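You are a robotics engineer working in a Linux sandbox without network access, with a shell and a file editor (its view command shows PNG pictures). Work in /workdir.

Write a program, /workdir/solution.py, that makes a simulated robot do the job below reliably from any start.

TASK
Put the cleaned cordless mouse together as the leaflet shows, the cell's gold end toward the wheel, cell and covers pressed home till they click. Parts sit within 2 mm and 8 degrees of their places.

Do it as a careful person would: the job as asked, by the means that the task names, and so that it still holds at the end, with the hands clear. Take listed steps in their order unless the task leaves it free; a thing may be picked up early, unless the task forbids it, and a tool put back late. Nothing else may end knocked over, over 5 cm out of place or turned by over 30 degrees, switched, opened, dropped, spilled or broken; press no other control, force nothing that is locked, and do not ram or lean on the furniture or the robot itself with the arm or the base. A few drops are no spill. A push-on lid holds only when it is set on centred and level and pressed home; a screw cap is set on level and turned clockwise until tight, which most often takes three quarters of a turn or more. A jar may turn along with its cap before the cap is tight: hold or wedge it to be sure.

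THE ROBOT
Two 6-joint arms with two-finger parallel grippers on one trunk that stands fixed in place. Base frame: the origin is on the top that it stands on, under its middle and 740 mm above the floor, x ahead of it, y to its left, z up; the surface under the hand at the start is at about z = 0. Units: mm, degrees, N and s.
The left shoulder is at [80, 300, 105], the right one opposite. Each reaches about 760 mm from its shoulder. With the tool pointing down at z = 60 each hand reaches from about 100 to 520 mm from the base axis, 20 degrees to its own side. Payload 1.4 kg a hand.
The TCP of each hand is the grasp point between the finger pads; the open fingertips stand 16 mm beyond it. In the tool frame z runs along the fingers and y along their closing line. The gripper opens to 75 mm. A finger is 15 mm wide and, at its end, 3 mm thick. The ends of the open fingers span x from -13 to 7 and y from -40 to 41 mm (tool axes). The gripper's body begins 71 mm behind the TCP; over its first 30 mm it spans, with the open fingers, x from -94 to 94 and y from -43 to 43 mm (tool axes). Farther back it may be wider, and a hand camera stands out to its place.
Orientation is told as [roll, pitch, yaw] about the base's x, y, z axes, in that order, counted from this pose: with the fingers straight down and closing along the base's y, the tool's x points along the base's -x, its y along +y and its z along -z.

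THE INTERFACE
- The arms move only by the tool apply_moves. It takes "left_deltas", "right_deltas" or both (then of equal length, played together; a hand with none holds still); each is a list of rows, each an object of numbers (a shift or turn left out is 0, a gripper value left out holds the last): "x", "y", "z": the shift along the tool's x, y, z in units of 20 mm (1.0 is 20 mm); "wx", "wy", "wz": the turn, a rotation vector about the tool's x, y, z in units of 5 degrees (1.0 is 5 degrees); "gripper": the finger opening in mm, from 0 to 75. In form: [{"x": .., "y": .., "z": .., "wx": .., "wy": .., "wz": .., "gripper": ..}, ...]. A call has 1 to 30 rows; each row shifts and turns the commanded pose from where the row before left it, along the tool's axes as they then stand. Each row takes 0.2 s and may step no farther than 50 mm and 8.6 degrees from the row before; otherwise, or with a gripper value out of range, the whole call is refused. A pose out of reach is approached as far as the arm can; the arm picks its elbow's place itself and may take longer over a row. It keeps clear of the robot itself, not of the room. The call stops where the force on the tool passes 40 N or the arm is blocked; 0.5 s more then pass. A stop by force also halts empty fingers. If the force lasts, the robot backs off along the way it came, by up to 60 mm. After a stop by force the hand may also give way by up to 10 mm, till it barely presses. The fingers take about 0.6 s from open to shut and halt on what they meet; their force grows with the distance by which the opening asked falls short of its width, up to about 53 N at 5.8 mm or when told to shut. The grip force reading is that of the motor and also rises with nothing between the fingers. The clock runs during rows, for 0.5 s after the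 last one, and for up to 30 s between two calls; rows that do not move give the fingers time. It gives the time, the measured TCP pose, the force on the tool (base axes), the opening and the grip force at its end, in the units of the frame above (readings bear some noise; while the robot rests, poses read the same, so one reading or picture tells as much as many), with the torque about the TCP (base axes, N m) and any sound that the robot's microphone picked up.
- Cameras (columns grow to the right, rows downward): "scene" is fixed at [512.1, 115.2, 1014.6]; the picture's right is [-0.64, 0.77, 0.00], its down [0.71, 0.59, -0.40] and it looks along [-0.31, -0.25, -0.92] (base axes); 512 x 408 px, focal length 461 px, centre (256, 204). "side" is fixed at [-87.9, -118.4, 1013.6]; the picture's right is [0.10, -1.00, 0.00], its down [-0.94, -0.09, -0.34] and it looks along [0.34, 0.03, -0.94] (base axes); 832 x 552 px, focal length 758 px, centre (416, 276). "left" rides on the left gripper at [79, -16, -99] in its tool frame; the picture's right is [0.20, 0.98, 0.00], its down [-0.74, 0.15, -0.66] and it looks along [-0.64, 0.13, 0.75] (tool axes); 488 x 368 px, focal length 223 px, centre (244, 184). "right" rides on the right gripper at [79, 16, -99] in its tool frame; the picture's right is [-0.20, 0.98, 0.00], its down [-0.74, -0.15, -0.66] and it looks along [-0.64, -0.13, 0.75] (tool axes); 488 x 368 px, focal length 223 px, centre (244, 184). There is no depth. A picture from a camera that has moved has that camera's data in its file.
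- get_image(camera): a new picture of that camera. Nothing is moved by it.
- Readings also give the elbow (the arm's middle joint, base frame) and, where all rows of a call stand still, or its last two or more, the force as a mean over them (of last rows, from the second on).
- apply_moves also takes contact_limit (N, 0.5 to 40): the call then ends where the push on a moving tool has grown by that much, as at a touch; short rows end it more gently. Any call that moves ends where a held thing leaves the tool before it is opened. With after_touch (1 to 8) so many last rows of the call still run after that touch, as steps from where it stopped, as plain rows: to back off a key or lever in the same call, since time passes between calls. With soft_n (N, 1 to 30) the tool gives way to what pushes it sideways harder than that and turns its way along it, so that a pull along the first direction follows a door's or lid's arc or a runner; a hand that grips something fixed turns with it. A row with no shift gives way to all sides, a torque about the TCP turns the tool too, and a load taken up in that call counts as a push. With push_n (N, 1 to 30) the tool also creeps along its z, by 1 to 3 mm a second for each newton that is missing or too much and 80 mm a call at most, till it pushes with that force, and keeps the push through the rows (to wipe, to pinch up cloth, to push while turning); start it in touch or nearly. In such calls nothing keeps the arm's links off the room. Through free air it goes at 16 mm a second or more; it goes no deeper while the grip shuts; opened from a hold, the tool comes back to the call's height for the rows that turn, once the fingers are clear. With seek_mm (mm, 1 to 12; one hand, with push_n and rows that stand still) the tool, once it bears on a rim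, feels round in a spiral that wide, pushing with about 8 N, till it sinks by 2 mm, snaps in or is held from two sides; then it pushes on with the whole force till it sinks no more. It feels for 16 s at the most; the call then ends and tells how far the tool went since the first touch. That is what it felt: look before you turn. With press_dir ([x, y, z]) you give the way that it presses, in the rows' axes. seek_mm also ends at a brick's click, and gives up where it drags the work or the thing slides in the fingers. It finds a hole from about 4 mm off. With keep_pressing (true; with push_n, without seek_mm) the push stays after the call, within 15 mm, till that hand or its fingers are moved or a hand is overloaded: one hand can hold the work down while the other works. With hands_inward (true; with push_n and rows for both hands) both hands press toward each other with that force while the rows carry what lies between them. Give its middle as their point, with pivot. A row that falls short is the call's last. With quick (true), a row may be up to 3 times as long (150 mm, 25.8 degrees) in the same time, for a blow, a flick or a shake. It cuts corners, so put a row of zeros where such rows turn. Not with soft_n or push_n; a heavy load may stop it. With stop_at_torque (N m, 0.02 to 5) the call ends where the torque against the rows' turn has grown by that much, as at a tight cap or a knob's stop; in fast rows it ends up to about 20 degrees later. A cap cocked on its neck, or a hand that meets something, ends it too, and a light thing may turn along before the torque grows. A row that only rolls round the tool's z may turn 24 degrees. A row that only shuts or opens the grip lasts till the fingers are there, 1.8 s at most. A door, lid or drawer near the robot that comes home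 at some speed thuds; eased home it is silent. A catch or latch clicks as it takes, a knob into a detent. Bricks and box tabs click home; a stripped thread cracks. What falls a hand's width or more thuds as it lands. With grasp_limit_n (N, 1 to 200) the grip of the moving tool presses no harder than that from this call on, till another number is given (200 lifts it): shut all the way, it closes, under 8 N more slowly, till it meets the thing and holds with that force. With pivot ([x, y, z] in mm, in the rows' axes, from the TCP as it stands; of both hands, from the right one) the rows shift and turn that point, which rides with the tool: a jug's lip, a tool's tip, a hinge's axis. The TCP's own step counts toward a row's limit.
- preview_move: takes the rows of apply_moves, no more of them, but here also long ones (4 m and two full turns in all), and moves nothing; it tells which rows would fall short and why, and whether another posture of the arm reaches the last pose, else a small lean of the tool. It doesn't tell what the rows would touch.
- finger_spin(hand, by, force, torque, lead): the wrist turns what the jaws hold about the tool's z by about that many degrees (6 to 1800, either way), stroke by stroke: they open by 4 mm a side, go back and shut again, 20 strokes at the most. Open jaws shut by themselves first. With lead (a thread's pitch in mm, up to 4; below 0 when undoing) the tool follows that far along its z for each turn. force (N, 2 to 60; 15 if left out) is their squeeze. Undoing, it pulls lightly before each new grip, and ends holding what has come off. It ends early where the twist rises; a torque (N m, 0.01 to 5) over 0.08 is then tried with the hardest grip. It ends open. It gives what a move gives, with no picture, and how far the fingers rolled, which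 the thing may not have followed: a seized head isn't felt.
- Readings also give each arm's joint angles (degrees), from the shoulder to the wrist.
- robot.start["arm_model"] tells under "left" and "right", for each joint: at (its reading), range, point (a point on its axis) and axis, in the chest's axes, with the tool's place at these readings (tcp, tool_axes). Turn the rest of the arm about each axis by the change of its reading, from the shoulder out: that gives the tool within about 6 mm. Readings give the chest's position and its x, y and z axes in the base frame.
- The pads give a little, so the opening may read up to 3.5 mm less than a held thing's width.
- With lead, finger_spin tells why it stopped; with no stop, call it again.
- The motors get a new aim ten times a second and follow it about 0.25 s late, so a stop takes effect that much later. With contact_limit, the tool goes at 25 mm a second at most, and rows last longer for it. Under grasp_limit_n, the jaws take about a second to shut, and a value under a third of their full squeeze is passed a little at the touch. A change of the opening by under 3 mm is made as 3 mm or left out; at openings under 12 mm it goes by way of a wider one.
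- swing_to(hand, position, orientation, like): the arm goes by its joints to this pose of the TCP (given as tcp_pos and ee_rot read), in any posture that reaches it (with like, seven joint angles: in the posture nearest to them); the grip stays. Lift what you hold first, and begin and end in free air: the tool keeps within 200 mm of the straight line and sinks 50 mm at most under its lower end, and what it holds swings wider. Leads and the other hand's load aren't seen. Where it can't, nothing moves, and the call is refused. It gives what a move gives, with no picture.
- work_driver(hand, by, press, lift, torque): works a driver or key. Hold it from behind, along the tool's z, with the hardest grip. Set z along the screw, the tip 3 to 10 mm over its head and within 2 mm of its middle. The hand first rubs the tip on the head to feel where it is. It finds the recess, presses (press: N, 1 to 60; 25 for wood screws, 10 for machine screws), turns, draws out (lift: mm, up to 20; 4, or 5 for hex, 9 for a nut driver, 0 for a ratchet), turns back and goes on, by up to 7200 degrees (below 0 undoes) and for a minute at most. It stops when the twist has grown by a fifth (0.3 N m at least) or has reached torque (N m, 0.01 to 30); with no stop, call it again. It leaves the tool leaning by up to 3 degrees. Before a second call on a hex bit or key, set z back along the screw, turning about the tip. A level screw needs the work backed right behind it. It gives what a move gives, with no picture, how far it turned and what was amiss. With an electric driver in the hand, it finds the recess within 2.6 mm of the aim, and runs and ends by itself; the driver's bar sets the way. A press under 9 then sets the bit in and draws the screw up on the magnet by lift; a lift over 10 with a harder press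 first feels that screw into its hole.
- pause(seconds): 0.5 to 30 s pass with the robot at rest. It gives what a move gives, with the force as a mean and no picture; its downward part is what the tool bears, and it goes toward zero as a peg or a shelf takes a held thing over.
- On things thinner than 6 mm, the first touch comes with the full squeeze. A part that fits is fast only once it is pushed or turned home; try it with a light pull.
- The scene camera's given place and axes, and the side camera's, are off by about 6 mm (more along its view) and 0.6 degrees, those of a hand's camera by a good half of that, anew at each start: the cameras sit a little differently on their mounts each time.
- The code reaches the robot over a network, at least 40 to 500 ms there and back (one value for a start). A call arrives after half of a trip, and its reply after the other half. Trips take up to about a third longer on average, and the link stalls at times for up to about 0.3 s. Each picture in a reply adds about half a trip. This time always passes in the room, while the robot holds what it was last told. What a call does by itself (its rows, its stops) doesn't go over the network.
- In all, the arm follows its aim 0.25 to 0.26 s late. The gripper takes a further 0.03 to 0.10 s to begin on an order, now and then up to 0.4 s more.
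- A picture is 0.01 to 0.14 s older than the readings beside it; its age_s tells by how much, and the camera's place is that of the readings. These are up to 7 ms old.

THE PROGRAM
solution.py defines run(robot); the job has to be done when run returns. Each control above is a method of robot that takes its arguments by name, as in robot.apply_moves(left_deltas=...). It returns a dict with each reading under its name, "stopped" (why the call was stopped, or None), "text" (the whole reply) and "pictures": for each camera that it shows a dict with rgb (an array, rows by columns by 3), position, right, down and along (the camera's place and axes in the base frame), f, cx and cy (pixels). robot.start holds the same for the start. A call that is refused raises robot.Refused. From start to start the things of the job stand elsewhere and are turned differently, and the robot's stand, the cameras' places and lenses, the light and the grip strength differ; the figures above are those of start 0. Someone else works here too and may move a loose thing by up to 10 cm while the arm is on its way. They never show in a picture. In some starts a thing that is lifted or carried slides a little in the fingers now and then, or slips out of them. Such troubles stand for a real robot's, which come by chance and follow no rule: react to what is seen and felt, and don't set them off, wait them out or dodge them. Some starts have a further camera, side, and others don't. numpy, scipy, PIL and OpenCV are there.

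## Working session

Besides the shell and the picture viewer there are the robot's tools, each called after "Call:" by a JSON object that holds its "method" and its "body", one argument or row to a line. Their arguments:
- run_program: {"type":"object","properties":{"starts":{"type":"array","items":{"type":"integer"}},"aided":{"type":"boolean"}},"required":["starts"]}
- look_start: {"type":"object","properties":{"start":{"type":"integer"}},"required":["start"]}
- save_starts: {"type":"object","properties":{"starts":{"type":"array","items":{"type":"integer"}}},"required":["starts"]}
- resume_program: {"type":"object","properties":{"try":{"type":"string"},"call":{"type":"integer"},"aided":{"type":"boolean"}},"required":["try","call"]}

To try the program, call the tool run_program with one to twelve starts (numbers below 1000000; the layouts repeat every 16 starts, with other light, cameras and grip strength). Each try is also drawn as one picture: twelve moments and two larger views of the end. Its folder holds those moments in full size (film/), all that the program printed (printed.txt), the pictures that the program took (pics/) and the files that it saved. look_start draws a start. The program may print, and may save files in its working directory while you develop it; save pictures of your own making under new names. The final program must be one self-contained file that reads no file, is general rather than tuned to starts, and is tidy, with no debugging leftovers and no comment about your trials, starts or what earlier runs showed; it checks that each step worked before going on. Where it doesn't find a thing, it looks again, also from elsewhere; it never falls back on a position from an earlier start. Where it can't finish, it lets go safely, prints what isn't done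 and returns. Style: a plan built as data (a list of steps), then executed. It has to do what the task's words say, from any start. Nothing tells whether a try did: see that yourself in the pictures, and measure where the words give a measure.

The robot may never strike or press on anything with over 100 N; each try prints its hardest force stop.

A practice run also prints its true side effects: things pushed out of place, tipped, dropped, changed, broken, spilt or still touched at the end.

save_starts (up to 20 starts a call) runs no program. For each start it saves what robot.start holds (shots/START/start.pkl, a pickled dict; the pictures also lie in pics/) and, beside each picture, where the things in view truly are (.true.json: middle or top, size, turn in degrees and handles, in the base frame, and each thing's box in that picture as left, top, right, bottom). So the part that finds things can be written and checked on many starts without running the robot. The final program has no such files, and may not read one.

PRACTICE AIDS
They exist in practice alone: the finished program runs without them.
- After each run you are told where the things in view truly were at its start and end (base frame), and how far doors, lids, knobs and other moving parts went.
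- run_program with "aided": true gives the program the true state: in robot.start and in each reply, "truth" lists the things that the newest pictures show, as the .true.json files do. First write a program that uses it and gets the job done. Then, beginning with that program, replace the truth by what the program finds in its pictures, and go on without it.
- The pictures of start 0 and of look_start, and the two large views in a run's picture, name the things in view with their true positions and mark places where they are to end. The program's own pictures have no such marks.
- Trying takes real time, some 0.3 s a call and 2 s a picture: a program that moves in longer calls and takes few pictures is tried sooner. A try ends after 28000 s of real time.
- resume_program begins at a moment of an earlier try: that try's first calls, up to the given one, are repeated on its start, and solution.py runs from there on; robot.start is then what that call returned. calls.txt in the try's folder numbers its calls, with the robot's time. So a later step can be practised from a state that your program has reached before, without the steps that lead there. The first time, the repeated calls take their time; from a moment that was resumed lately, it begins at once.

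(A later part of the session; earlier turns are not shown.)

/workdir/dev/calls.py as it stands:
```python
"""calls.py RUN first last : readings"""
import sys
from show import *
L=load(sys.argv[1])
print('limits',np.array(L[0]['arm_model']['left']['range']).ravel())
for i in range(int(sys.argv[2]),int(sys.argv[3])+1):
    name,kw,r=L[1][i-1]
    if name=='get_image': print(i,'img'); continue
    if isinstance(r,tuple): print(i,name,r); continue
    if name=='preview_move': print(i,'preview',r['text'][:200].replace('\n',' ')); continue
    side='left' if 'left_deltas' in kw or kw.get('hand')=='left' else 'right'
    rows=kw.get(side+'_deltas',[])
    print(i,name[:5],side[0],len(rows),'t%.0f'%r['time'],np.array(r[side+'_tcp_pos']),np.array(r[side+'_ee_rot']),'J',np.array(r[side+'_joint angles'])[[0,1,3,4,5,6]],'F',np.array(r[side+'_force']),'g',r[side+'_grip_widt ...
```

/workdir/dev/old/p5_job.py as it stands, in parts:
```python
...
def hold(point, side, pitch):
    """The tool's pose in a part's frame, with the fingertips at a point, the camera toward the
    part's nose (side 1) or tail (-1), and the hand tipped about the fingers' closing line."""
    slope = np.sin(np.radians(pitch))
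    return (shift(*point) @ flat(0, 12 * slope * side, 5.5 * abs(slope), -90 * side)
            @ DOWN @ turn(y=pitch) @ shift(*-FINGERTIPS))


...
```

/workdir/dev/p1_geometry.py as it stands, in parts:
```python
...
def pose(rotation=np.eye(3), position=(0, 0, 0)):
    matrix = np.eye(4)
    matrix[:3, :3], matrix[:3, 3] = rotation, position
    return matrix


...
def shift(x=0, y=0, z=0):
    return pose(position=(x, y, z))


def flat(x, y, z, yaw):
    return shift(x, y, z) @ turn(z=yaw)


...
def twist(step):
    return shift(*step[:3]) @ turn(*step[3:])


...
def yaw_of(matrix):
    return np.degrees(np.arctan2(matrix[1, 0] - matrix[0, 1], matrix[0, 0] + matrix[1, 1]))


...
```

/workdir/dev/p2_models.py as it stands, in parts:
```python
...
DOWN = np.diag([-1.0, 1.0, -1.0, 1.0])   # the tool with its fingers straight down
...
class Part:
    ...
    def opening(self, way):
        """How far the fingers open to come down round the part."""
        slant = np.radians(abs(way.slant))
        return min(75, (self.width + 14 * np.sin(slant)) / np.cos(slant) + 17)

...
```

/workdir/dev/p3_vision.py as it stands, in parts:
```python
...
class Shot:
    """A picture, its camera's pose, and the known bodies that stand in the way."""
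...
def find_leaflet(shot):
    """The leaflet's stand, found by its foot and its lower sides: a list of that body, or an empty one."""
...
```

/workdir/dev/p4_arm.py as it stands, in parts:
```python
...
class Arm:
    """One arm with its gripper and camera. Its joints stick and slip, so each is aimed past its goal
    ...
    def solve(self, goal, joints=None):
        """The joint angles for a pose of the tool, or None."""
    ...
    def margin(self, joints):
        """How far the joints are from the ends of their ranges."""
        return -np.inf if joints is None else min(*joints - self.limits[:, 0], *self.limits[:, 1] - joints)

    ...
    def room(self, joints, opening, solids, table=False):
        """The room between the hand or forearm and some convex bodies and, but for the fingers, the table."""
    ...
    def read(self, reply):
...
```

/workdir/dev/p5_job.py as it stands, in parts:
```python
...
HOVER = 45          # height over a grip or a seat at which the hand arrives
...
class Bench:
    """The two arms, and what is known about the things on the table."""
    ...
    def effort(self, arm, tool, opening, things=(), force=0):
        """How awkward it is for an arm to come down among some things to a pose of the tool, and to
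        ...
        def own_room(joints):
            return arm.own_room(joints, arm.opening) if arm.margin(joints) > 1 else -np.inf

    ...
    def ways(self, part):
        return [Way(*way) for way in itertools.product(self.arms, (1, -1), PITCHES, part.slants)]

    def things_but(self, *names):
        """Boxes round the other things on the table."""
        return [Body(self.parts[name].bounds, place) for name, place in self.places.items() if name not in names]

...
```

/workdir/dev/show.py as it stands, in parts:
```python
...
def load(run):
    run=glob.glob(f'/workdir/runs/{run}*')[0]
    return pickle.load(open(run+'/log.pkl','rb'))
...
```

```bash
cd /workdir/dev; python3 show.py 017_start120 212,218,221,225,253,257,270,279,287,557 130 320 6 raw; python3 calls.py 017_start120 249 263 | cut -c1-200
```

```text
limits [-148.  173.  -88.  118.    0.    0.    2.  175.  -88.   88.    2.  178. -118.  118.]
249 apply l 4 t494 [223.9  67.2  22.9] [ -1.6   2.3 -36.2] J [ 51.3  17.8 108.2  55.8  87.8  15.1] F [ 0.8 -1.3 -0.5] g 70.7   
250 img
251 apply l 4 t497 [222.5  67.6  23.4] [ -1.9   2.6 -36.1] J [ 51.2  17.7 108.2  56.1  87.5  15.1] F [ 1.7 -1.3  0.6] g 52.9   
252 apply l 10 t499 [222.5  68.6  53.1] [ -1.7   3.  -36.2] J [ 51.2  15.9 103.6  63.   87.6  15. ] F [-0.5 -0.2 -2. ] g 52.9   
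253 img
254 preview every row is in reach
255 apply l 22 t505 [217.9  -1.7  73.9] [4.9 3.6 3.5] J [55.8 26.  85.  75.  89.5 59.1] F [-0.3  2.5  2.6] g 53.0   
256 img
257 img
258 preview every row is in reach
259 apply l 24 t527 [284.1 357.6 119.9] [-2.2  1.  17. ] J [-16.2   1.6 104.4  75.   87.8   0.8] F [3.4 0.4 0.3] g 53.0   
260 img
261 preview every row is in reach
262 apply l 23 t533 [215.   39.9  62.9] [-0.4  2.   3.7] J [ 51.3  13.9 103.6  63.3  88.1  55. ] F [ 2.2 -0.7 17.1] g 53.0   
263 apply l 21 t538 [213.2  44.1  52.5] [-1.6  3.8  3.7] J [ 50.   13.7 106.6  60.6  86.   53.7] F [ 1.4  2.4 26.5] g 53.0   
```

View /workdir/w/a.png

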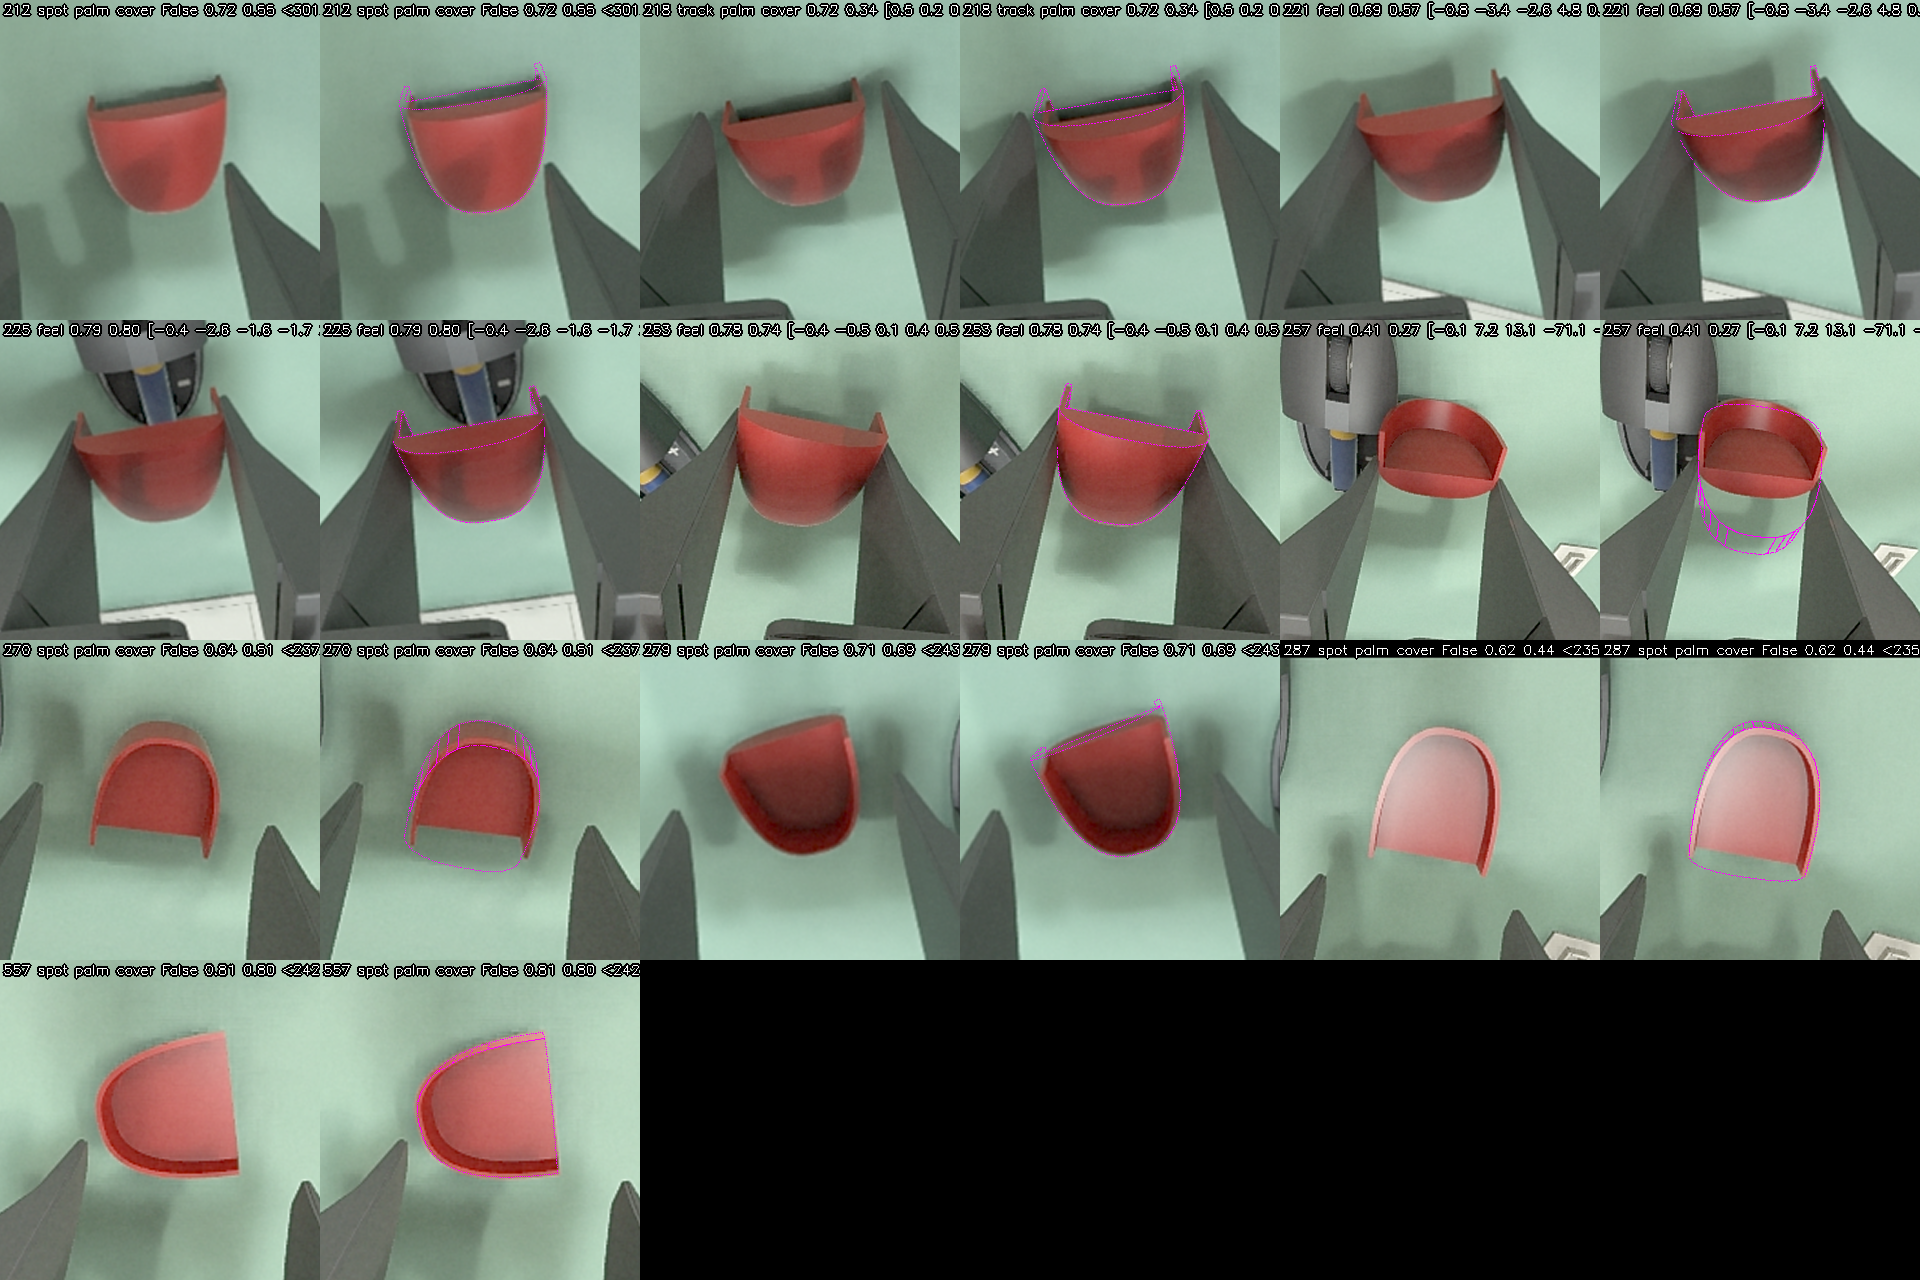

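```bash
cd /workdir/dev; grep -E "spot mouse|survey.*mouse|go to" ../runs/017_start120/notes.txt | head -24; python3 - <<'EOF'
from show import *
L=load('017_start120')
name,kw,r=L[1][254]; r0=L[1][251][2]
T=pose(Rotation.from_euler('xyz',r0['left_ee_rot'],degrees=True).as_matrix(),r0['left_tcp_pos'])@DOWN
for row in kw['left_deltas']:
    T=T@twist(np.array([row.get(k,0) for k in('x','y','z','wx','wy','wz')])*(20,20,20,5,5,5)); print(T[:3,3].round(),round(yaw_of(T@DOWN)),end=' | ')
print(r['text'][:600])
for i in (258,259,261,262,263,264): 
    print(i, L[1][i-1][2].get('heard'))
EOF
python3 calls.py 017_start120 448 462 | cut -c1-200;  python3 calls.py 017_start120 494 500 | cut -c1-300
```

```text
5 survey scene mouse False 0.87 <211.7 -59.8 -5.2 yaw 171.8 tilt 0.3>
9 go to mouse right 1 0 0 0.00
10 spot mouse False 0.81 0.87 <198.3 -41.6 0.4 yaw 170.7 tilt 1.2>
32 go to board left 1 -10 0 46.79
44 spot mouse False 0.86 0.95 <212.0 -22.6 2.1 yaw 91.1 tilt 0.6>
74 go to wheel right -1 10 0 6.75
90 spot mouse False 0.77 0.89 <209.4 -23.5 2.4 yaw 91.3 tilt 1.3>
118 go to cell left 1 0 0 26.70
130 spot mouse False 0.80 0.83 <212.3 -23.5 3.1 yaw 90.8 tilt 1.1>
166 go to button cover left -1 0 0 22.27
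170 go to button cover left -1 10 0 69.47
183 spot mouse False 0.83 0.94 <215.1 -23.9 -1.1 yaw 90.6 tilt 0.1>
211 go to palm cover right 1 0 0 2.00
224 spot mouse False 0.76 0.78 <212.3 -24.7 0.8 yaw 90.4 tilt 3.6>
241 go to palm cover left 1 0 0 8.53
256 spot mouse False 0.70 0.66 <212.5 -48.8 3.6 yaw 89.6 tilt 0.5>
269 go to palm cover left 1 -10 0 42.33
278 go to palm cover right 1 10 0 44.73
286 go to palm cover left -1 0 0 47.01
306 spot mouse False 0.72 0.89 <209.4 -47.0 2.8 yaw 89.9 tilt 5.1>
476 go to palm cover left 1 -10 0 42.36
480 go to palm cover left 1 -10 0 42.36
484 go to palm cover left 1 -10 0 42.64
504 go to palm cover right 1 -10 0 79.68
[222.  70.  51.] -36 | [222.  70.  51.] -36 | [223.  69.  58.] -36 | [223.  69.  70.] -36 | [223.  69.  83.] -36 | [223.  69.  88.] -36 | [222.  68.  77.] -35 | [222.  63.  77.] -33 | [222.  55.  78.] -29 | [222.  45.  77.] -24 | [221.  33.  77.] -19 | [222.  20.  77.] -13 | [222.   7.  76.] -8 | [222.  -3.  75.] -3 | [223. -12.  74.] 1 | [223. -17.  74.] 3 | [223. -19.  74.] 4 | [221. -16.  62.] 4 | [221. -16.  53.] 4 | [221. -15.  49.] 4 | [221. -15.  49.] 4 | [221. -15.  49.] 4 | time: 505.2
left_tcp_pos: [217.9, -1.7, 73.9]
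left_ee_rot: [4.9, 3.6, 3.5]
left_force: [-0.3, 2.5, 2.6]
left_mean force: [0.53, 2.67, 5.08]
left_torque: [0.11, 0.1, -0.08]
left_grip_width: 53.0
left_grip_force: 24.2
left_joint angles: [55.8, 26.0, 0.0, 85.0, 75.0, 89.5, 59.1]
left_elbow: [136.0, 188.0, 342.0]
right_tcp_pos: [81.2, -524.7, 120.7]
right_ee_rot: [1.7, -2.2, -85.6]
right_force: [1.0, -1.1, 0.1]
right_mean force: [0.6, -1.82, 0.67]
right_torque: [-0.03, 0.05, -0.01]
right_grip_width: 67.0
right_grip_force: 0.2
right_joint angles: [-85.8, -2.5, 0.0, 107.7, 72.6, 88.3, -0.2]
right_el
258 None
259 None
261 None
262 None
263 None
264 None
limits [-148.  173.  -88.  118.    0.    0.    2.  175.  -88.   88.    2.  178. -118.  118.]
448 img
449 apply l 8 t875 [228.6 -55.3  50.6] [   3.1   -1.1 -177. ] J [  69.9   22.8   94.1   60.5   88.  -107. ] F [-2.2  2.   9.7] g 52.9   
450 apply l 2 t876 [229.3 -55.7  51.9] [   3.2   -0.9 -177. ] J [  70.    22.6   94.    60.5   88.2 -107. ] F [-1.2  1.3  1.7] g 52.9   
451 apply l 4 t878 [229.5 -55.6  52.2] [   3.3   -0.9 -176.9] J [  69.9   22.6   94.    60.6   88.2 -106.9] F [ 0.8 -0.1  1.1] g 52.9   
452 apply l 4 t879 [229.  -55.9  52.3] [   3.4   -1.  -177. ] J [  69.9   22.5   94.    60.5   88.  -107. ] F [ 1.2 -1.6  1. ] g 52.9   
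453 apply l 4 t881 [229.6 -55.6  52.4] [   3.3   -1.  -176.9] J [  69.9   22.6   94.    60.6   88.1 -106.9] F [-0.3  0.1 -0.3] g 52.9   
454 apply l 4 t882 [229.1 -55.8  52.2] [   3.4   -1.2 -176.9] J [  69.8   22.6   94.    60.6   87.8 -107. ] F [-0.3  0.2  1.1] g 52.9   
455 apply l 4 t884 [229.6 -55.6  52.4] [   3.4   -1.1 -176.8] J [  69.8   22.5   94.    60.6   87.9 -106.9] F [ 0.   0.7 -0.2] g 52.9   
456 apply l 4 t885 [229.  -55.8  52.3] [   3.5   -1.3 -176.8] J [  69.8   22.5   94.    60.6   87.7 -106.9] F [ 0.3 -0.8 -0.3] g 52.9   
457 apply l 4 t886 [229.4 -55.6  52.4] [   3.4   -1.2 -176.7] J [  69.8   22.5   94.    60.6   87.9 -106.8] F [-0.2 -1.3  0. ] g 52.9   
458 img
459 apply l 6 t890 [228.7 -53.   59.9] [   3.    -1.3 -176.6] J [  69.7   22.1   92.9   62.6   87.9 -106.8] F [ 0.1 -0.4 -2.1] g 52.9   
460 img
461 img
462 preview every row is in reach
limits [-148.  173.  -88.  118.    0.    0.    2.  175.  -88.   88.    2.  178. -118.  118.]
494 apply l 4 t985 [214.8  40.6  42.8] [-1.6 -2.1  2.4] J [ 52.8  12.  109.9  55.5  90.8  55.1] F [-1.6  2.1  0.1] g 52.9   
495 apply l 10 t987 [215.8  39.6  64.8] [-1.6 -2.1  2.3] J [ 52.7  11.1 105.9  60.6  90.8  55. ] F [-1.  -0.4 -0.8] g 37.1  stopped in row 7 (left hand): the held thing left the tool; the commanded pose is now the measured one 
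496 apply l 5 t989 [214.1  41.7 102.7] [-0.2 -1.1  2.2] J [52.7 10.7 97.7 70.7 90.8 55. ] F [-0.4  0.5 -1.9] g 0.0   
497 swing l 0 t990 [214.4  41.8 102.4] [-0.2 -1.1  2.3] J [52.7 10.8 97.7 70.7 90.8 54.9] F [ 0.3 -0.1 -0.6] g 0.0   
498 pause r 0 t992 [  80.6 -523.2  122.2] [  5.5   0.5 -79.7] J [-87.2   0.1 105.3  75.7  84.6  -7.6] F [ 0.1 -0.1  0.3] g 71.1   
499 preview every row is in reach
500 apply l 30 t998 [ 81.3 524.5 122.6] [-7.1  2.1 84.9] J [-88.9   1.6 104.2  76.8  83.   -4. ] F [1.2 2.2 1.8] g 0.0   
```

```bash
cd /workdir/dev; sed -n '/go to cell/,/go to palm/p' ../runs/017_start114/notes.txt | cut -c1-130 | grep -v -E "watch" | head -72; python3 calls.py 017_start114 121 126 | cut -c1-260; echo;  sed -n '9,34p' ../runs/017_start123/notes.txt | cut -c1-130;  python3 calls.py 017_start123 16 21 | cut -c1-260; python3 show.py 017_start114 191,194,198,204,207,209 130 320 6 raw
```

```text
112 go to cell left 1 0 -20 47.77
113 spot cell False 0.78 0.65 <42.9 -89.9 13.7 yaw 7.2 tilt 0.2>
114 near [-3.1 1.6 -31.3 0.4 0.0 1.0]
116 track cell 0.78 0.63 [-0.8 0.5 -0.0 -0.1 -0.0 0.6]
116 near [0.3 0.6 1.9 0.0 -0.1 0.8]
116 near [0.3 0.6 -17.1 0.0 -0.1 0.8]
119 track cell 0.71 0.60 [0.6 0.9 1.3 -0.5 -0.0 0.1]
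119 near [1.4 0.7 1.2 -0.4 -0.5 0.3]
120 gripped 12.90 [-0.2 1.8 2.1]
122 feel 0.78 0.74 [-0.2 -0.2 -0.4 -0.3 0.0 -1.2]
124 set down cell <190.0 0.0 7.2 yaw -60.0 tilt 0.0>
128 TROUBLE the left arm was stopped (stopped in row 9 (left hand): the held thing left the tool; the commanded pose is now the me
132 survey scene cell False 0.85 <189.8 -7.5 7.0 yaw -59.1 tilt 0.0>
132 bring cell 14.89 6.55
136 go to cell left -1 19 0 14.89
137 spot cell False 0.84 0.85 <190.2 0.2 3.7 yaw -59.4 tilt 1.2>
138 near [-0.5 6.6 -38.0 0.2 -0.7 -0.5]
140 track cell 0.81 0.88 [-0.3 2.1 2.2 -0.0 0.0 0.2]
140 near [1.7 0.7 3.1 -0.4 -0.4 -0.1]
140 near [1.7 0.7 -15.8 -0.4 -0.4 -0.1]
142 track cell 0.76 0.91 [0.1 0.5 -0.2 0.7 0.0 -0.0]
142 near [0.9 -0.7 -1.1 -0.3 -0.9 0.0]
143 gripped 13.30 [-1.3 2.0 2.1]
145 feel 0.80 0.87 [-0.4 -0.4 0.2 1.6 -0.0 -0.9]
148 spot mouse False 0.82 0.93 <198.5 -83.4 3.9 yaw -60.6 tilt 1.7>
149 feel 0.79 0.75 [0.3 -0.5 1.8 1.4 -0.0 0.4]
149 station 17 [-3.1 -0.3 -25.1 -2.4 2.1 -0.3]
152 station 17 [2.5 0.7 -1.2 0.1 -0.1 0.6]
155 station 17 [0.2 -0.4 0.1 -0.8 1.2 -0.2]
158 down 0 [-0.4 0.5 3.9 2.9 -0.5 -0.3]
162 down 9 [-0.6 0.4 1.2 1.5 -0.5 -0.1]
166 down 17 [-0.6 0.5 0.9 2.3 -0.3 -0.1]
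170 down 27 [-0.6 0.5 0.7 2.3 -0.1 -0.3]
173 examine cell (0.84 0.84) [-0.3 0.6 -0.0 0.6 -0.3 -0.7] 0.87 0.76
176 go to cell left -1 0 0 0.00
178 spot mouse False 0.81 0.83 <199.4 -81.3 6.4 yaw -60.8 tilt 0.7>
179 near [-0.8 -1.2 -40.6 0.5 0.6 -0.4]
181 track mouse 0.78 0.80 [-0.0 -1.3 -0.9 -0.1 -0.1 -0.0]
181 near [-0.4 -0.2 -1.7 0.1 -0.2 -0.2]
183 pressed True
184 bring button cover 2.00 0.00
190 go to button cover right -1 0 0 2.00
191 spot button cover False 0.70 0.74 <312.9 -256.4 -0.5 yaw -168.3 tilt 0.5>
192 near [1.5 14.8 -21.1 -0.8 -0.5 0.0]
195 track button cover 0.63 0.58 [0.1 0.9 0.5 0.1 0.1 -0.1]
195 near [0.1 -0.4 3.4 -0.0 -0.3 -0.1]
195 near [0.1 -0.4 -26.9 -0.0 -0.3 -0.1]
198 track button cover 0.60 0.20 [-0.6 -3.5 -3.1 0.6 0.4 0.9]
198 TROUBLE the button cover was lost from view
201 survey scene button cover False 0.86 <311.0 -269.0 -1.4 yaw -168.1 tilt 0.2>
201 bring button cover 44.33 0.00
203 go to button cover right -1 -10 0 44.33
204 spot button cover False 0.63 0.52 <312.0 -255.5 1.0 yaw -168.0 tilt 5.2>
205 near [-0.3 20.9 -21.8 -5.0 -0.9 0.1]
207 track button cover 0.68 0.39 [0.5 -0.4 -1.0 1.5 -0.1 0.1]
207 near [-0.0 1.5 -0.3 -0.3 -0.2 0.3]
207 near [-0.0 1.5 -30.6 -0.3 -0.2 0.3]
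209 track button cover 0.59 0.18 [-0.6 -3.1 -4.3 0.6 -0.8 0.4]
209 TROUBLE the button cover was lost from view
212 survey scene button cover False 0.86 <311.0 -269.1 -1.5 yaw -168.2 tilt 0.2>
212 bring button cover 68.43 0.00
215 go to button cover right 1 0 0 0.13
216 spot button cover False 0.74 0.81 <311.0 -254.6 -1.9 yaw -168.2 tilt 6.0>
217 near [4.6 5.9 -25.0 5.2 2.4 -0.8]
220 track button cover 0.68 0.80 [0.2 -1.2 -0.5 -0.5 -0.0 -0.1]
220 near [-0.2 0.9 -0.5 0.7 0.1 -0.2]
220 near [-0.2 0.9 -30.8 0.7 0.1 -0.2]
223 track button cover 0.62 0.77 [-0.1 -0.4 -0.0 0.1 -0.2 0.1]
223 near [0.1 0.2 -0.0 0.3 0.4 -0.0]
224 gripped 53.20 [-1.5 -3.3 -0.5]
226 feel 0.75 0.79 [-0.0 0.2 -0.4 -0.7 -0.5 0.2]
228 set down button cover <170.0 20.0 0.0 yaw -150.0 tilt 0.0>
limits [-148.  173.  -88.  118.    0.    0.    2.  175.  -88.   88.    2.  178. -118.  118.]
121 apply l 9 t219 [ 41.4 -89.6  50.1] [  -0.2   -0.8 -104.5] J [ 93.8  37.   72.4  69.8  89.6 -10.7] F [ 0.1  0.9 -1.6] g 12.9   
122 img
123 preview every row is in reach
124 apply l 28 t226 [188.3  -1.6  40.8] [   1.4    0.1 -151.2] J [ 74.7  15.4 106.6  56.7  90.4 -76.5] F [-0.6 -0.8  1.7] g 12.9   
125 apply l 14 t228 [190.   -4.8  33.3] [   2.2    0.2 -150.8] J [ 74.7  15.9 107.6  54.3  90.8 -76.1] F [-0.2 -0.2  3.1] g 0.0  stopped in row 9 (left hand): the held thing left the tool; the commanded pose is now the measured one 
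126 apply l 5 t230 [189.7  -2.9  69.7] [   0.8    0.6 -150.9] J [ 74.7  14.8 100.6  64.   90.8 -76.3] F [ 0.1 -0.1 -2.3] g 0.0   

5 set out 160.12 ((169.50 <210.0 -20.0 0.0 yaw 90.0 tilt 0.0>) (173.65 <230.0 -40.0 0.0 yaw -60.0 tilt 0.0>))
5 bring board inf 0.00
8 go to board right -1 19 18 59.21
9 spot board False 0.85 0.90 <116.2 -222.7 2.4 yaw -124.7 tilt 1.9>
10 near [-5.7 0.2 -39.6 1.8 0.1 -1.4]
12 track board 0.84 0.91 [0.5 0.7 0.3 -0.5 -0.7 -0.6]
12 near [0.7 -0.8 1.0 -0.0 0.2 -0.9]
12 near [0.7 -0.8 -11.5 -0.0 0.2 -0.9]
15 track board 0.83 0.94 [-0.0 0.1 0.4 -0.8 0.1 0.1]
15 near [-0.1 -0.5 -0.5 0.3 2.2 0.6]
16 gripped 15.20 [-2.4 -1.8 0.9]
18 feel 0.82 0.87 [0.1 -1.8 0.5 -4.8 0.8 1.0]
23 TROUBLE the right arm was stopped (stopped in row 13 (right hand): the held thing left the tool; the commanded pose is now the 
26 survey scene board False 0.69 <161.6 -226.2 0.6 yaw -104.2 tilt 0.5>
26 bring board 48.56 1.48
29 go to board right -1 10 0 48.56
30 spot board False 0.83 0.84 <157.3 -226.5 1.3 yaw -103.6 tilt 1.7>
31 near [-5.4 -4.8 -42.6 1.5 -0.4 0.7]
33 track board 0.83 0.90 [0.1 -0.3 0.2 0.1 0.2 -0.3]
33 near [-0.1 -0.2 1.0 0.2 -0.5 -0.2]
33 near [-0.1 -0.2 -11.5 0.2 -0.5 -0.2]
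36 track board 0.79 0.89 [-0.8 -0.8 0.6 -0.1 -0.4 0.4]
36 near [-0.9 1.0 0.2 -0.6 0.9 0.5]
37 gripped 15.20 [-3.7 -1.0 0.6]
39 feel 0.82 0.90 [0.5 -0.1 -0.0 -0.4 -1.2 0.6]
42 spot mouse False 0.84 0.90 <185.6 -36.9 3.2 yaw -85.9 tilt 0.8>
limits [-148.  173.  -88.  118.    0.    0.    2.  175.  -88.   88.    2.  178. -118.  118.]
16 apply r 4 t60 [ 124.3 -227.8   31. ] [  1.8  19.2 -17.4] J [ 14.1 -14.2 145.4  64.5  78.6  30.1] F [ 1.   0.8 -0.9] g 15.2   
17 apply r 10 t62 [ 122.2 -228.6   59.6] [  2.   18.9 -17.4] J [ 13.9 -18.3 141.   72.7  78.6  30.1] F [-0.1 -0.8 -1.9] g 15.2   
18 img
19 preview every row is in reach
20 apply r 30 t67 [ 167.6 -229.5   86.5] [  2.2  19.  -15.5] J [ 11.1  -9.  127.8  77.4  79.6  25.5] F [-1.7 -1.4 -1.2] g 0.0  stopped in row 13 (right hand): the held thing left the tool; the commanded pose is now the measured one 
21 apply r 5 t68 [ 168.4 -229.6  123.2] [  2.1  19.4 -15.2] J [ 11.1  -9.9 120.2  86.3  79.6  25.1] F [ 0.8  0.  -1.3] g 0.0   OOR
```

View /workdir/w/a.png

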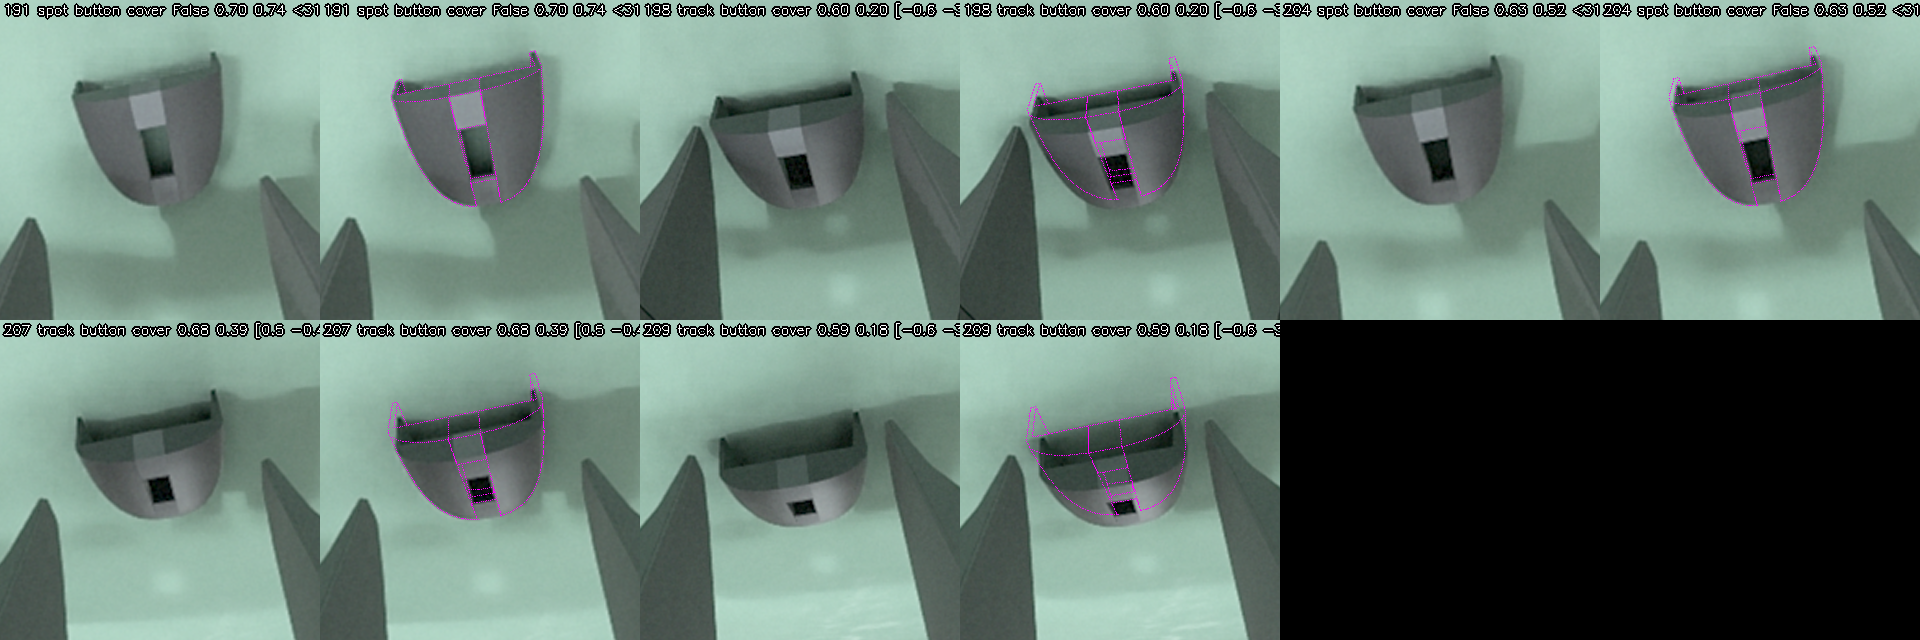

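```bash
cd /workdir/dev; python3 - <<'EOF'
from show import *
import re
for run in sorted(glob.glob('/workdir/runs/017_*')):
    L=pickle.load(open(run+'/log.pkl','rb'))
    for i,(n,kw,r) in enumerate(L[1]):
        if n=='apply_moves' and not isinstance(r,tuple) and 'out of reach' in r['text']:
            print(run[-3:],i+1,len(kw.get('left_deltas',kw.get('right_deltas'))),[l for l in r['text'].split('\n') if 'out of reach' in l][0][:400])
L=load('017_start122')
for i in (95,96,97): print(L[1][i-1][2]['text'][:700]); print()
EOF
cat > t_x.py <<'EOF'
import sys
from show import *
def note(*a,**k): pass
exec(open('p4_arm.py').read()); exec(open('p5_job.py').read())
Arm.find_mount=lambda s,p:np.eye(4)
L=load(sys.argv[1]); name=sys.argv[2]; s=L[0]
R=type('R',(),dict(start=s,Refused=KeyboardInterrupt))
B=Bench(R); B.leaflet=find_leaflet(Shot(s['pictures']['scene'])); print(B.leaflet[0].pose[:3,3],yaw_of(B.leaflet[0].pose))
part=B.parts[name]; x,y,yaw=map(float,sys.argv[3:6]); B.places[name]=flat(x,y,part.rest,yaw)
for way in B.ways(part):
    arm=way.arm; tool=B.places[name]@part.hold(way); low=arm.solve(tool)
    if arm.margin(low)<-3: continue
    high=arm.solve(shift(z=HOVER)@tool,low)
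    if high is None: continue
    op=part.opening(way)
    own=[arm.own_room(j,op) for j in (low,(low+high)/2,high)]
    if min(own)>-12 and arm.room(low,op,B.leaflet,True)>-10: print(arm.side,way[1:],'op %.0f'%op,'margins %.0f %.0f'%(arm.margin(low),arm.margin(high)),'own',np.round(own),'room %.0f %.0f'%(arm.room(low,op,B.leaflet,True),arm.room(high,op,B.leaflet,True)),'eff %.0f'%B.effort(arm,tool,op,B.things_but(name)))
EOF
python3 t_x.py 017_start116 'button cover' 388 -106 134; grep survey ../runs/017_start116/notes.txt | tail -3
```

```text
122 99 29 left hand out of reach, approached as far as the arm can: row 24 (row 24: the arm would meet the robot's body; short by 6.0 mm and 0.0 degrees)
122 100 5 left hand out of reach, approached as far as the arm can: row 2 (row 2: the arm would meet the robot's body; short by 7.0 mm and 0.0 degrees)
122 107 18 left hand out of reach, approached as far as the arm can: row 13 (row 13: the arm would meet the robot's body; short by 5.0 mm and 0.0 degrees)
122 108 5 left hand out of reach, approached as far as the arm can: row 1 (row 1: the arm would meet the robot's body; short by 9.0 mm and 0.0 degrees)
122 115 18 left hand out of reach, approached as far as the arm can: row 13 (row 13: the arm would meet the robot's body; short by 3.0 mm and 0.0 degrees)
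122 116 5 left hand out of reach, approached as far as the arm can: row 1 (row 1: the arm would meet the robot's body; short by 12.0 mm and 0.0 degrees)
122 123 18 left hand out of reach, approached as far as the arm can: row 13 (row 13: the arm would meet the robot's body; short by 3.0 mm and 0.0 degrees)
122 124 5 left hand out of reach, approached as far as the arm can: row 1 (row 1: the arm would meet the robot's body; short by 11.0 mm and 0.0 degrees)
122 131 18 left hand out of reach, approached as far as the arm can: row 13 (row 13: the arm would meet the robot's body; short by 5.0 mm and 0.0 degrees)
122 132 5 left hand out of reach, approached as far as the arm can: row 1 (row 1: the arm would meet the robot's body; short by 9.0 mm and 0.0 degrees)
122 139 18 left hand out of reach, approached as far as the arm can: row 13 (row 13: the arm would meet the robot's body; short by 4.0 mm and 0.0 degrees)
122 140 5 left hand out of reach, approached as far as the arm can: row 1 (row 1: the arm would meet the robot's body; short by 10.0 mm and 0.0 degrees)
122 147 18 left hand out of reach, approached as far as the arm can: row 13 (row 13: the arm would meet the robot's body; short by 5.0 mm and 0.0 degrees)
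122 148 5 left hand out of reach, approached as far as the arm can: row 1 (row 1: the arm would meet the robot's body; short by 7.0 mm and 0.0 degrees)
123 21 5 right hand out of reach, approached as far as the arm can: row 4 (row 4: joint 4 at its end (1 is at the shoulder); short by 4.0 mm and 0.0 degrees)
left hand would fall short: row 17, 18, 19, 20, 21, 22, 23, 24, 25, 26, 27, 28, 29 (row 17: the arm would meet the robot's body; short by 3.0 mm and 0.0 degrees; no clear posture reaches the last pose from here; it does with the tool turned by [-14.0, 6.0, 0.0] degrees about the base axes)

left hand would fall short: row 19, 20, 21, 22, 23, 24, 25, 26, 27, 28, 29 (row 19: the arm would meet the robot's body; short by 11.0 mm and 0.0 degrees; no clear posture reaches the last pose from here; it does with the tool turned by [-14.0, 6.0, 0.0] degrees about the base axes)

left hand would fall short: row 18, 19, 20, 21, 22, 23, 24, 25, 26, 27, 28, 29 (row 18: the arm would meet the robot's body; short by 4.0 mm and 0.0 degrees; no clear posture reaches the last pose from here; it does with the tool turned by [-14.0, 6.0, 0.0] degrees about the base axes)

[434.   7.   0.] -9.0
left (1, -34, -22) op 75 margins 17 2 own [182. 186. 189.] room 1 21 eff inf
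left (-1, 19, -22) op 75 margins 16 4 own [191. 191. 191.] room -1 20 eff inf
left (-1, 27, -22) op 75 margins 20 10 own [169. 171. 171.] room -1 19 eff inf
left (-1, 34, -22) op 75 margins 23 14 own [148. 156. 156.] room -2 19 eff inf
left (-1, 39, -22) op 75 margins 24 16 own [134. 143. 147.] room -2 19 eff inf
right (1, -19, 0) op 71 margins 50 40 own [200. 199. 193.] room -7 13 eff inf
right (1, -19, -22) op 75 margins 50 40 own [198. 204. 198.] room -1 20 eff inf
right (1, -27, 0) op 71 margins 62 52 own [191. 195. 197.] room -7 13 eff inf
right (1, -27, -22) op 75 margins 62 52 own [189. 192. 197.] room 1 21 eff inf
right (1, -34, 0) op 71 margins 55 62 own [186. 188. 189.] room -7 13 eff inf
right (1, -34, -22) op 75 margins 55 61 own [181. 185. 188.] room 1 21 eff inf
5 survey scene cell False 0.88 <303.4 40.4 6.3 yaw -94.9 tilt 0.0>
5 survey scene button cover False 0.80 <315.9 -62.3 -4.1 yaw 148.7 tilt 0.7>
5 survey scene palm cover False 0.89 <264.2 -229.4 -3.0 yaw -110.9 tilt 1.2>
```

```bash
cd /workdir/runs; f(){ awk -v a=$2 -v b=$3 '$1>=a && $1<=b' 017_start$1/notes.txt | grep -E "station|down|feel|examine|gripped|spot" | cut -c1-100; echo; }; f 115 151 250; f 118 9 118
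```

```text
152 spot button cover False 0.67 0.77 <351.7 -103.4 1.5 yaw -162.5 tilt 1.4>
159 gripped 53.40 [-5.5 1.0 5.9]
161 feel 0.82 0.87 [-0.0 0.0 0.4 0.1 -0.4 0.3]
165 spot mouse False 0.63 0.66 <267.8 39.0 10.0 yaw 48.5 tilt 1.7>
166 feel 0.64 0.61 [-0.0 0.5 0.7 1.3 0.3 -0.3]
166 station 26 [0.1 -0.8 -9.8 -1.5 0.4 2.6]
168 station 26 [-0.7 -0.2 0.8 0.0 -0.3 -0.6]
170 station 9 [-0.9 1.0 -0.1 -0.8 -1.5 0.0]
177 station 9 [-0.7 0.6 0.5 -0.8 -0.7 0.0]
185 station 9 [2.0 -1.5 -1.1 -1.6 -2.2 -0.3]
193 station 9 [1.2 -1.0 -1.1 -1.5 -2.0 -0.2]
201 station 9 [0.4 -0.0 -0.8 -1.2 -1.4 -0.6]
204 down 0 [-2.6 0.2 5.5 1.7 -0.3 1.2]
208 down 9 [-2.7 0.2 5.4 1.7 -0.3 1.2]
212 down 17 [-4.7 -1.8 0.9 3.7 0.1 2.7]
215 feel 0.69 0.63 [2.0 2.1 3.4 0.9 -5.3 -1.2]
216 feel 0.69 0.62 [0.2 0.4 0.4 0.8 -0.4 -0.1]
216 station 26 [2.0 3.5 -8.2 -7.3 -0.7 -0.8]
221 station 26 [-1.1 0.8 -0.1 -0.4 -0.8 -1.0]
223 station 9 [0.1 3.2 2.1 -0.1 -1.1 -0.1]
231 station 9 [-0.3 -1.0 0.4 -1.0 -1.2 1.1]
239 station 9 [0.7 -0.4 -0.7 -1.3 -1.5 -0.5]
242 down 0 [0.3 2.8 1.9 2.4 0.2 0.5]
246 down 9 [0.3 3.0 1.5 2.5 0.3 0.2]

10 spot board False 0.85 0.92 <113.7 82.6 4.6 yaw -6.2 tilt 2.9>
16 gripped 15.40 [2.1 2.4 -0.1]
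18 feel 0.76 0.93 [0.1 -0.2 1.7 -0.3 0.3 0.2]
21 spot mouse False 0.84 0.97 <370.0 163.0 1.3 yaw 7.9 tilt 1.5>
22 feel 0.72 0.88 [0.1 -0.2 -0.1 -0.4 -0.3 0.2]
22 station 21 [-2.9 -1.4 -22.5 1.6 1.3 -0.2]
24 station 21 [-0.9 -1.1 -0.9 0.4 0.3 -0.0]
27 station 21 [0.3 0.5 1.7 0.7 -0.1 -0.1]
29 station 10.50 [1.0 -1.1 -1.7 1.0 0.1 -0.3]
37 station 10.50 [0.1 1.2 -0.9 1.5 0.1 -0.1]
45 station 10.50 [0.4 0.6 1.1 1.6 -0.3 0.0]
48 down 0 [-0.3 0.8 4.2 -8.4 0.3 -0.1]
51 feel 0.68 0.83 [0.0 -0.1 -0.2 -0.1 -0.1 0.0]
51 station 21 [1.1 2.5 -2.2 9.1 0.7 0.5]
56 station 21 [-0.7 0.4 -2.0 1.1 0.3 0.4]
58 station 10.50 [-0.2 -1.3 -0.8 1.2 0.7 0.3]
66 station 10.50 [-0.7 1.0 -0.3 2.0 0.8 0.4]
74 station 10.50 [-1.1 -0.5 -0.7 1.5 1.1 -0.6]
82 station 10.50 [-0.2 0.6 0.2 1.7 0.9 -0.8]
85 down 0 [-0.3 2.0 5.9 -2.9 -0.4 0.9]
88 feel 0.70 0.87 [-0.0 0.1 0.2 0.1 0.1 -0.0]
88 station 21 [0.5 -1.4 -3.2 2.4 0.7 -0.8]
91 station 21 [-0.5 -0.8 -1.0 0.9 1.3 0.4]
93 station 10.50 [-2.1 -1.5 -3.6 1.0 1.3 0.3]
101 station 10.50 [-0.8 -0.3 -0.8 1.8 0.6 0.6]
109 station 10.50 [-0.3 -0.1 -0.9 1.8 0.9 -0.3]
112 down 0 [0.3 -0.8 -0.5 -1.6 -0.5 0.4]
115 examine board (0.82 0.82) [0.2 -0.8 -0.9 -0.9 0.1 0.1] 0.87 0.86
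```

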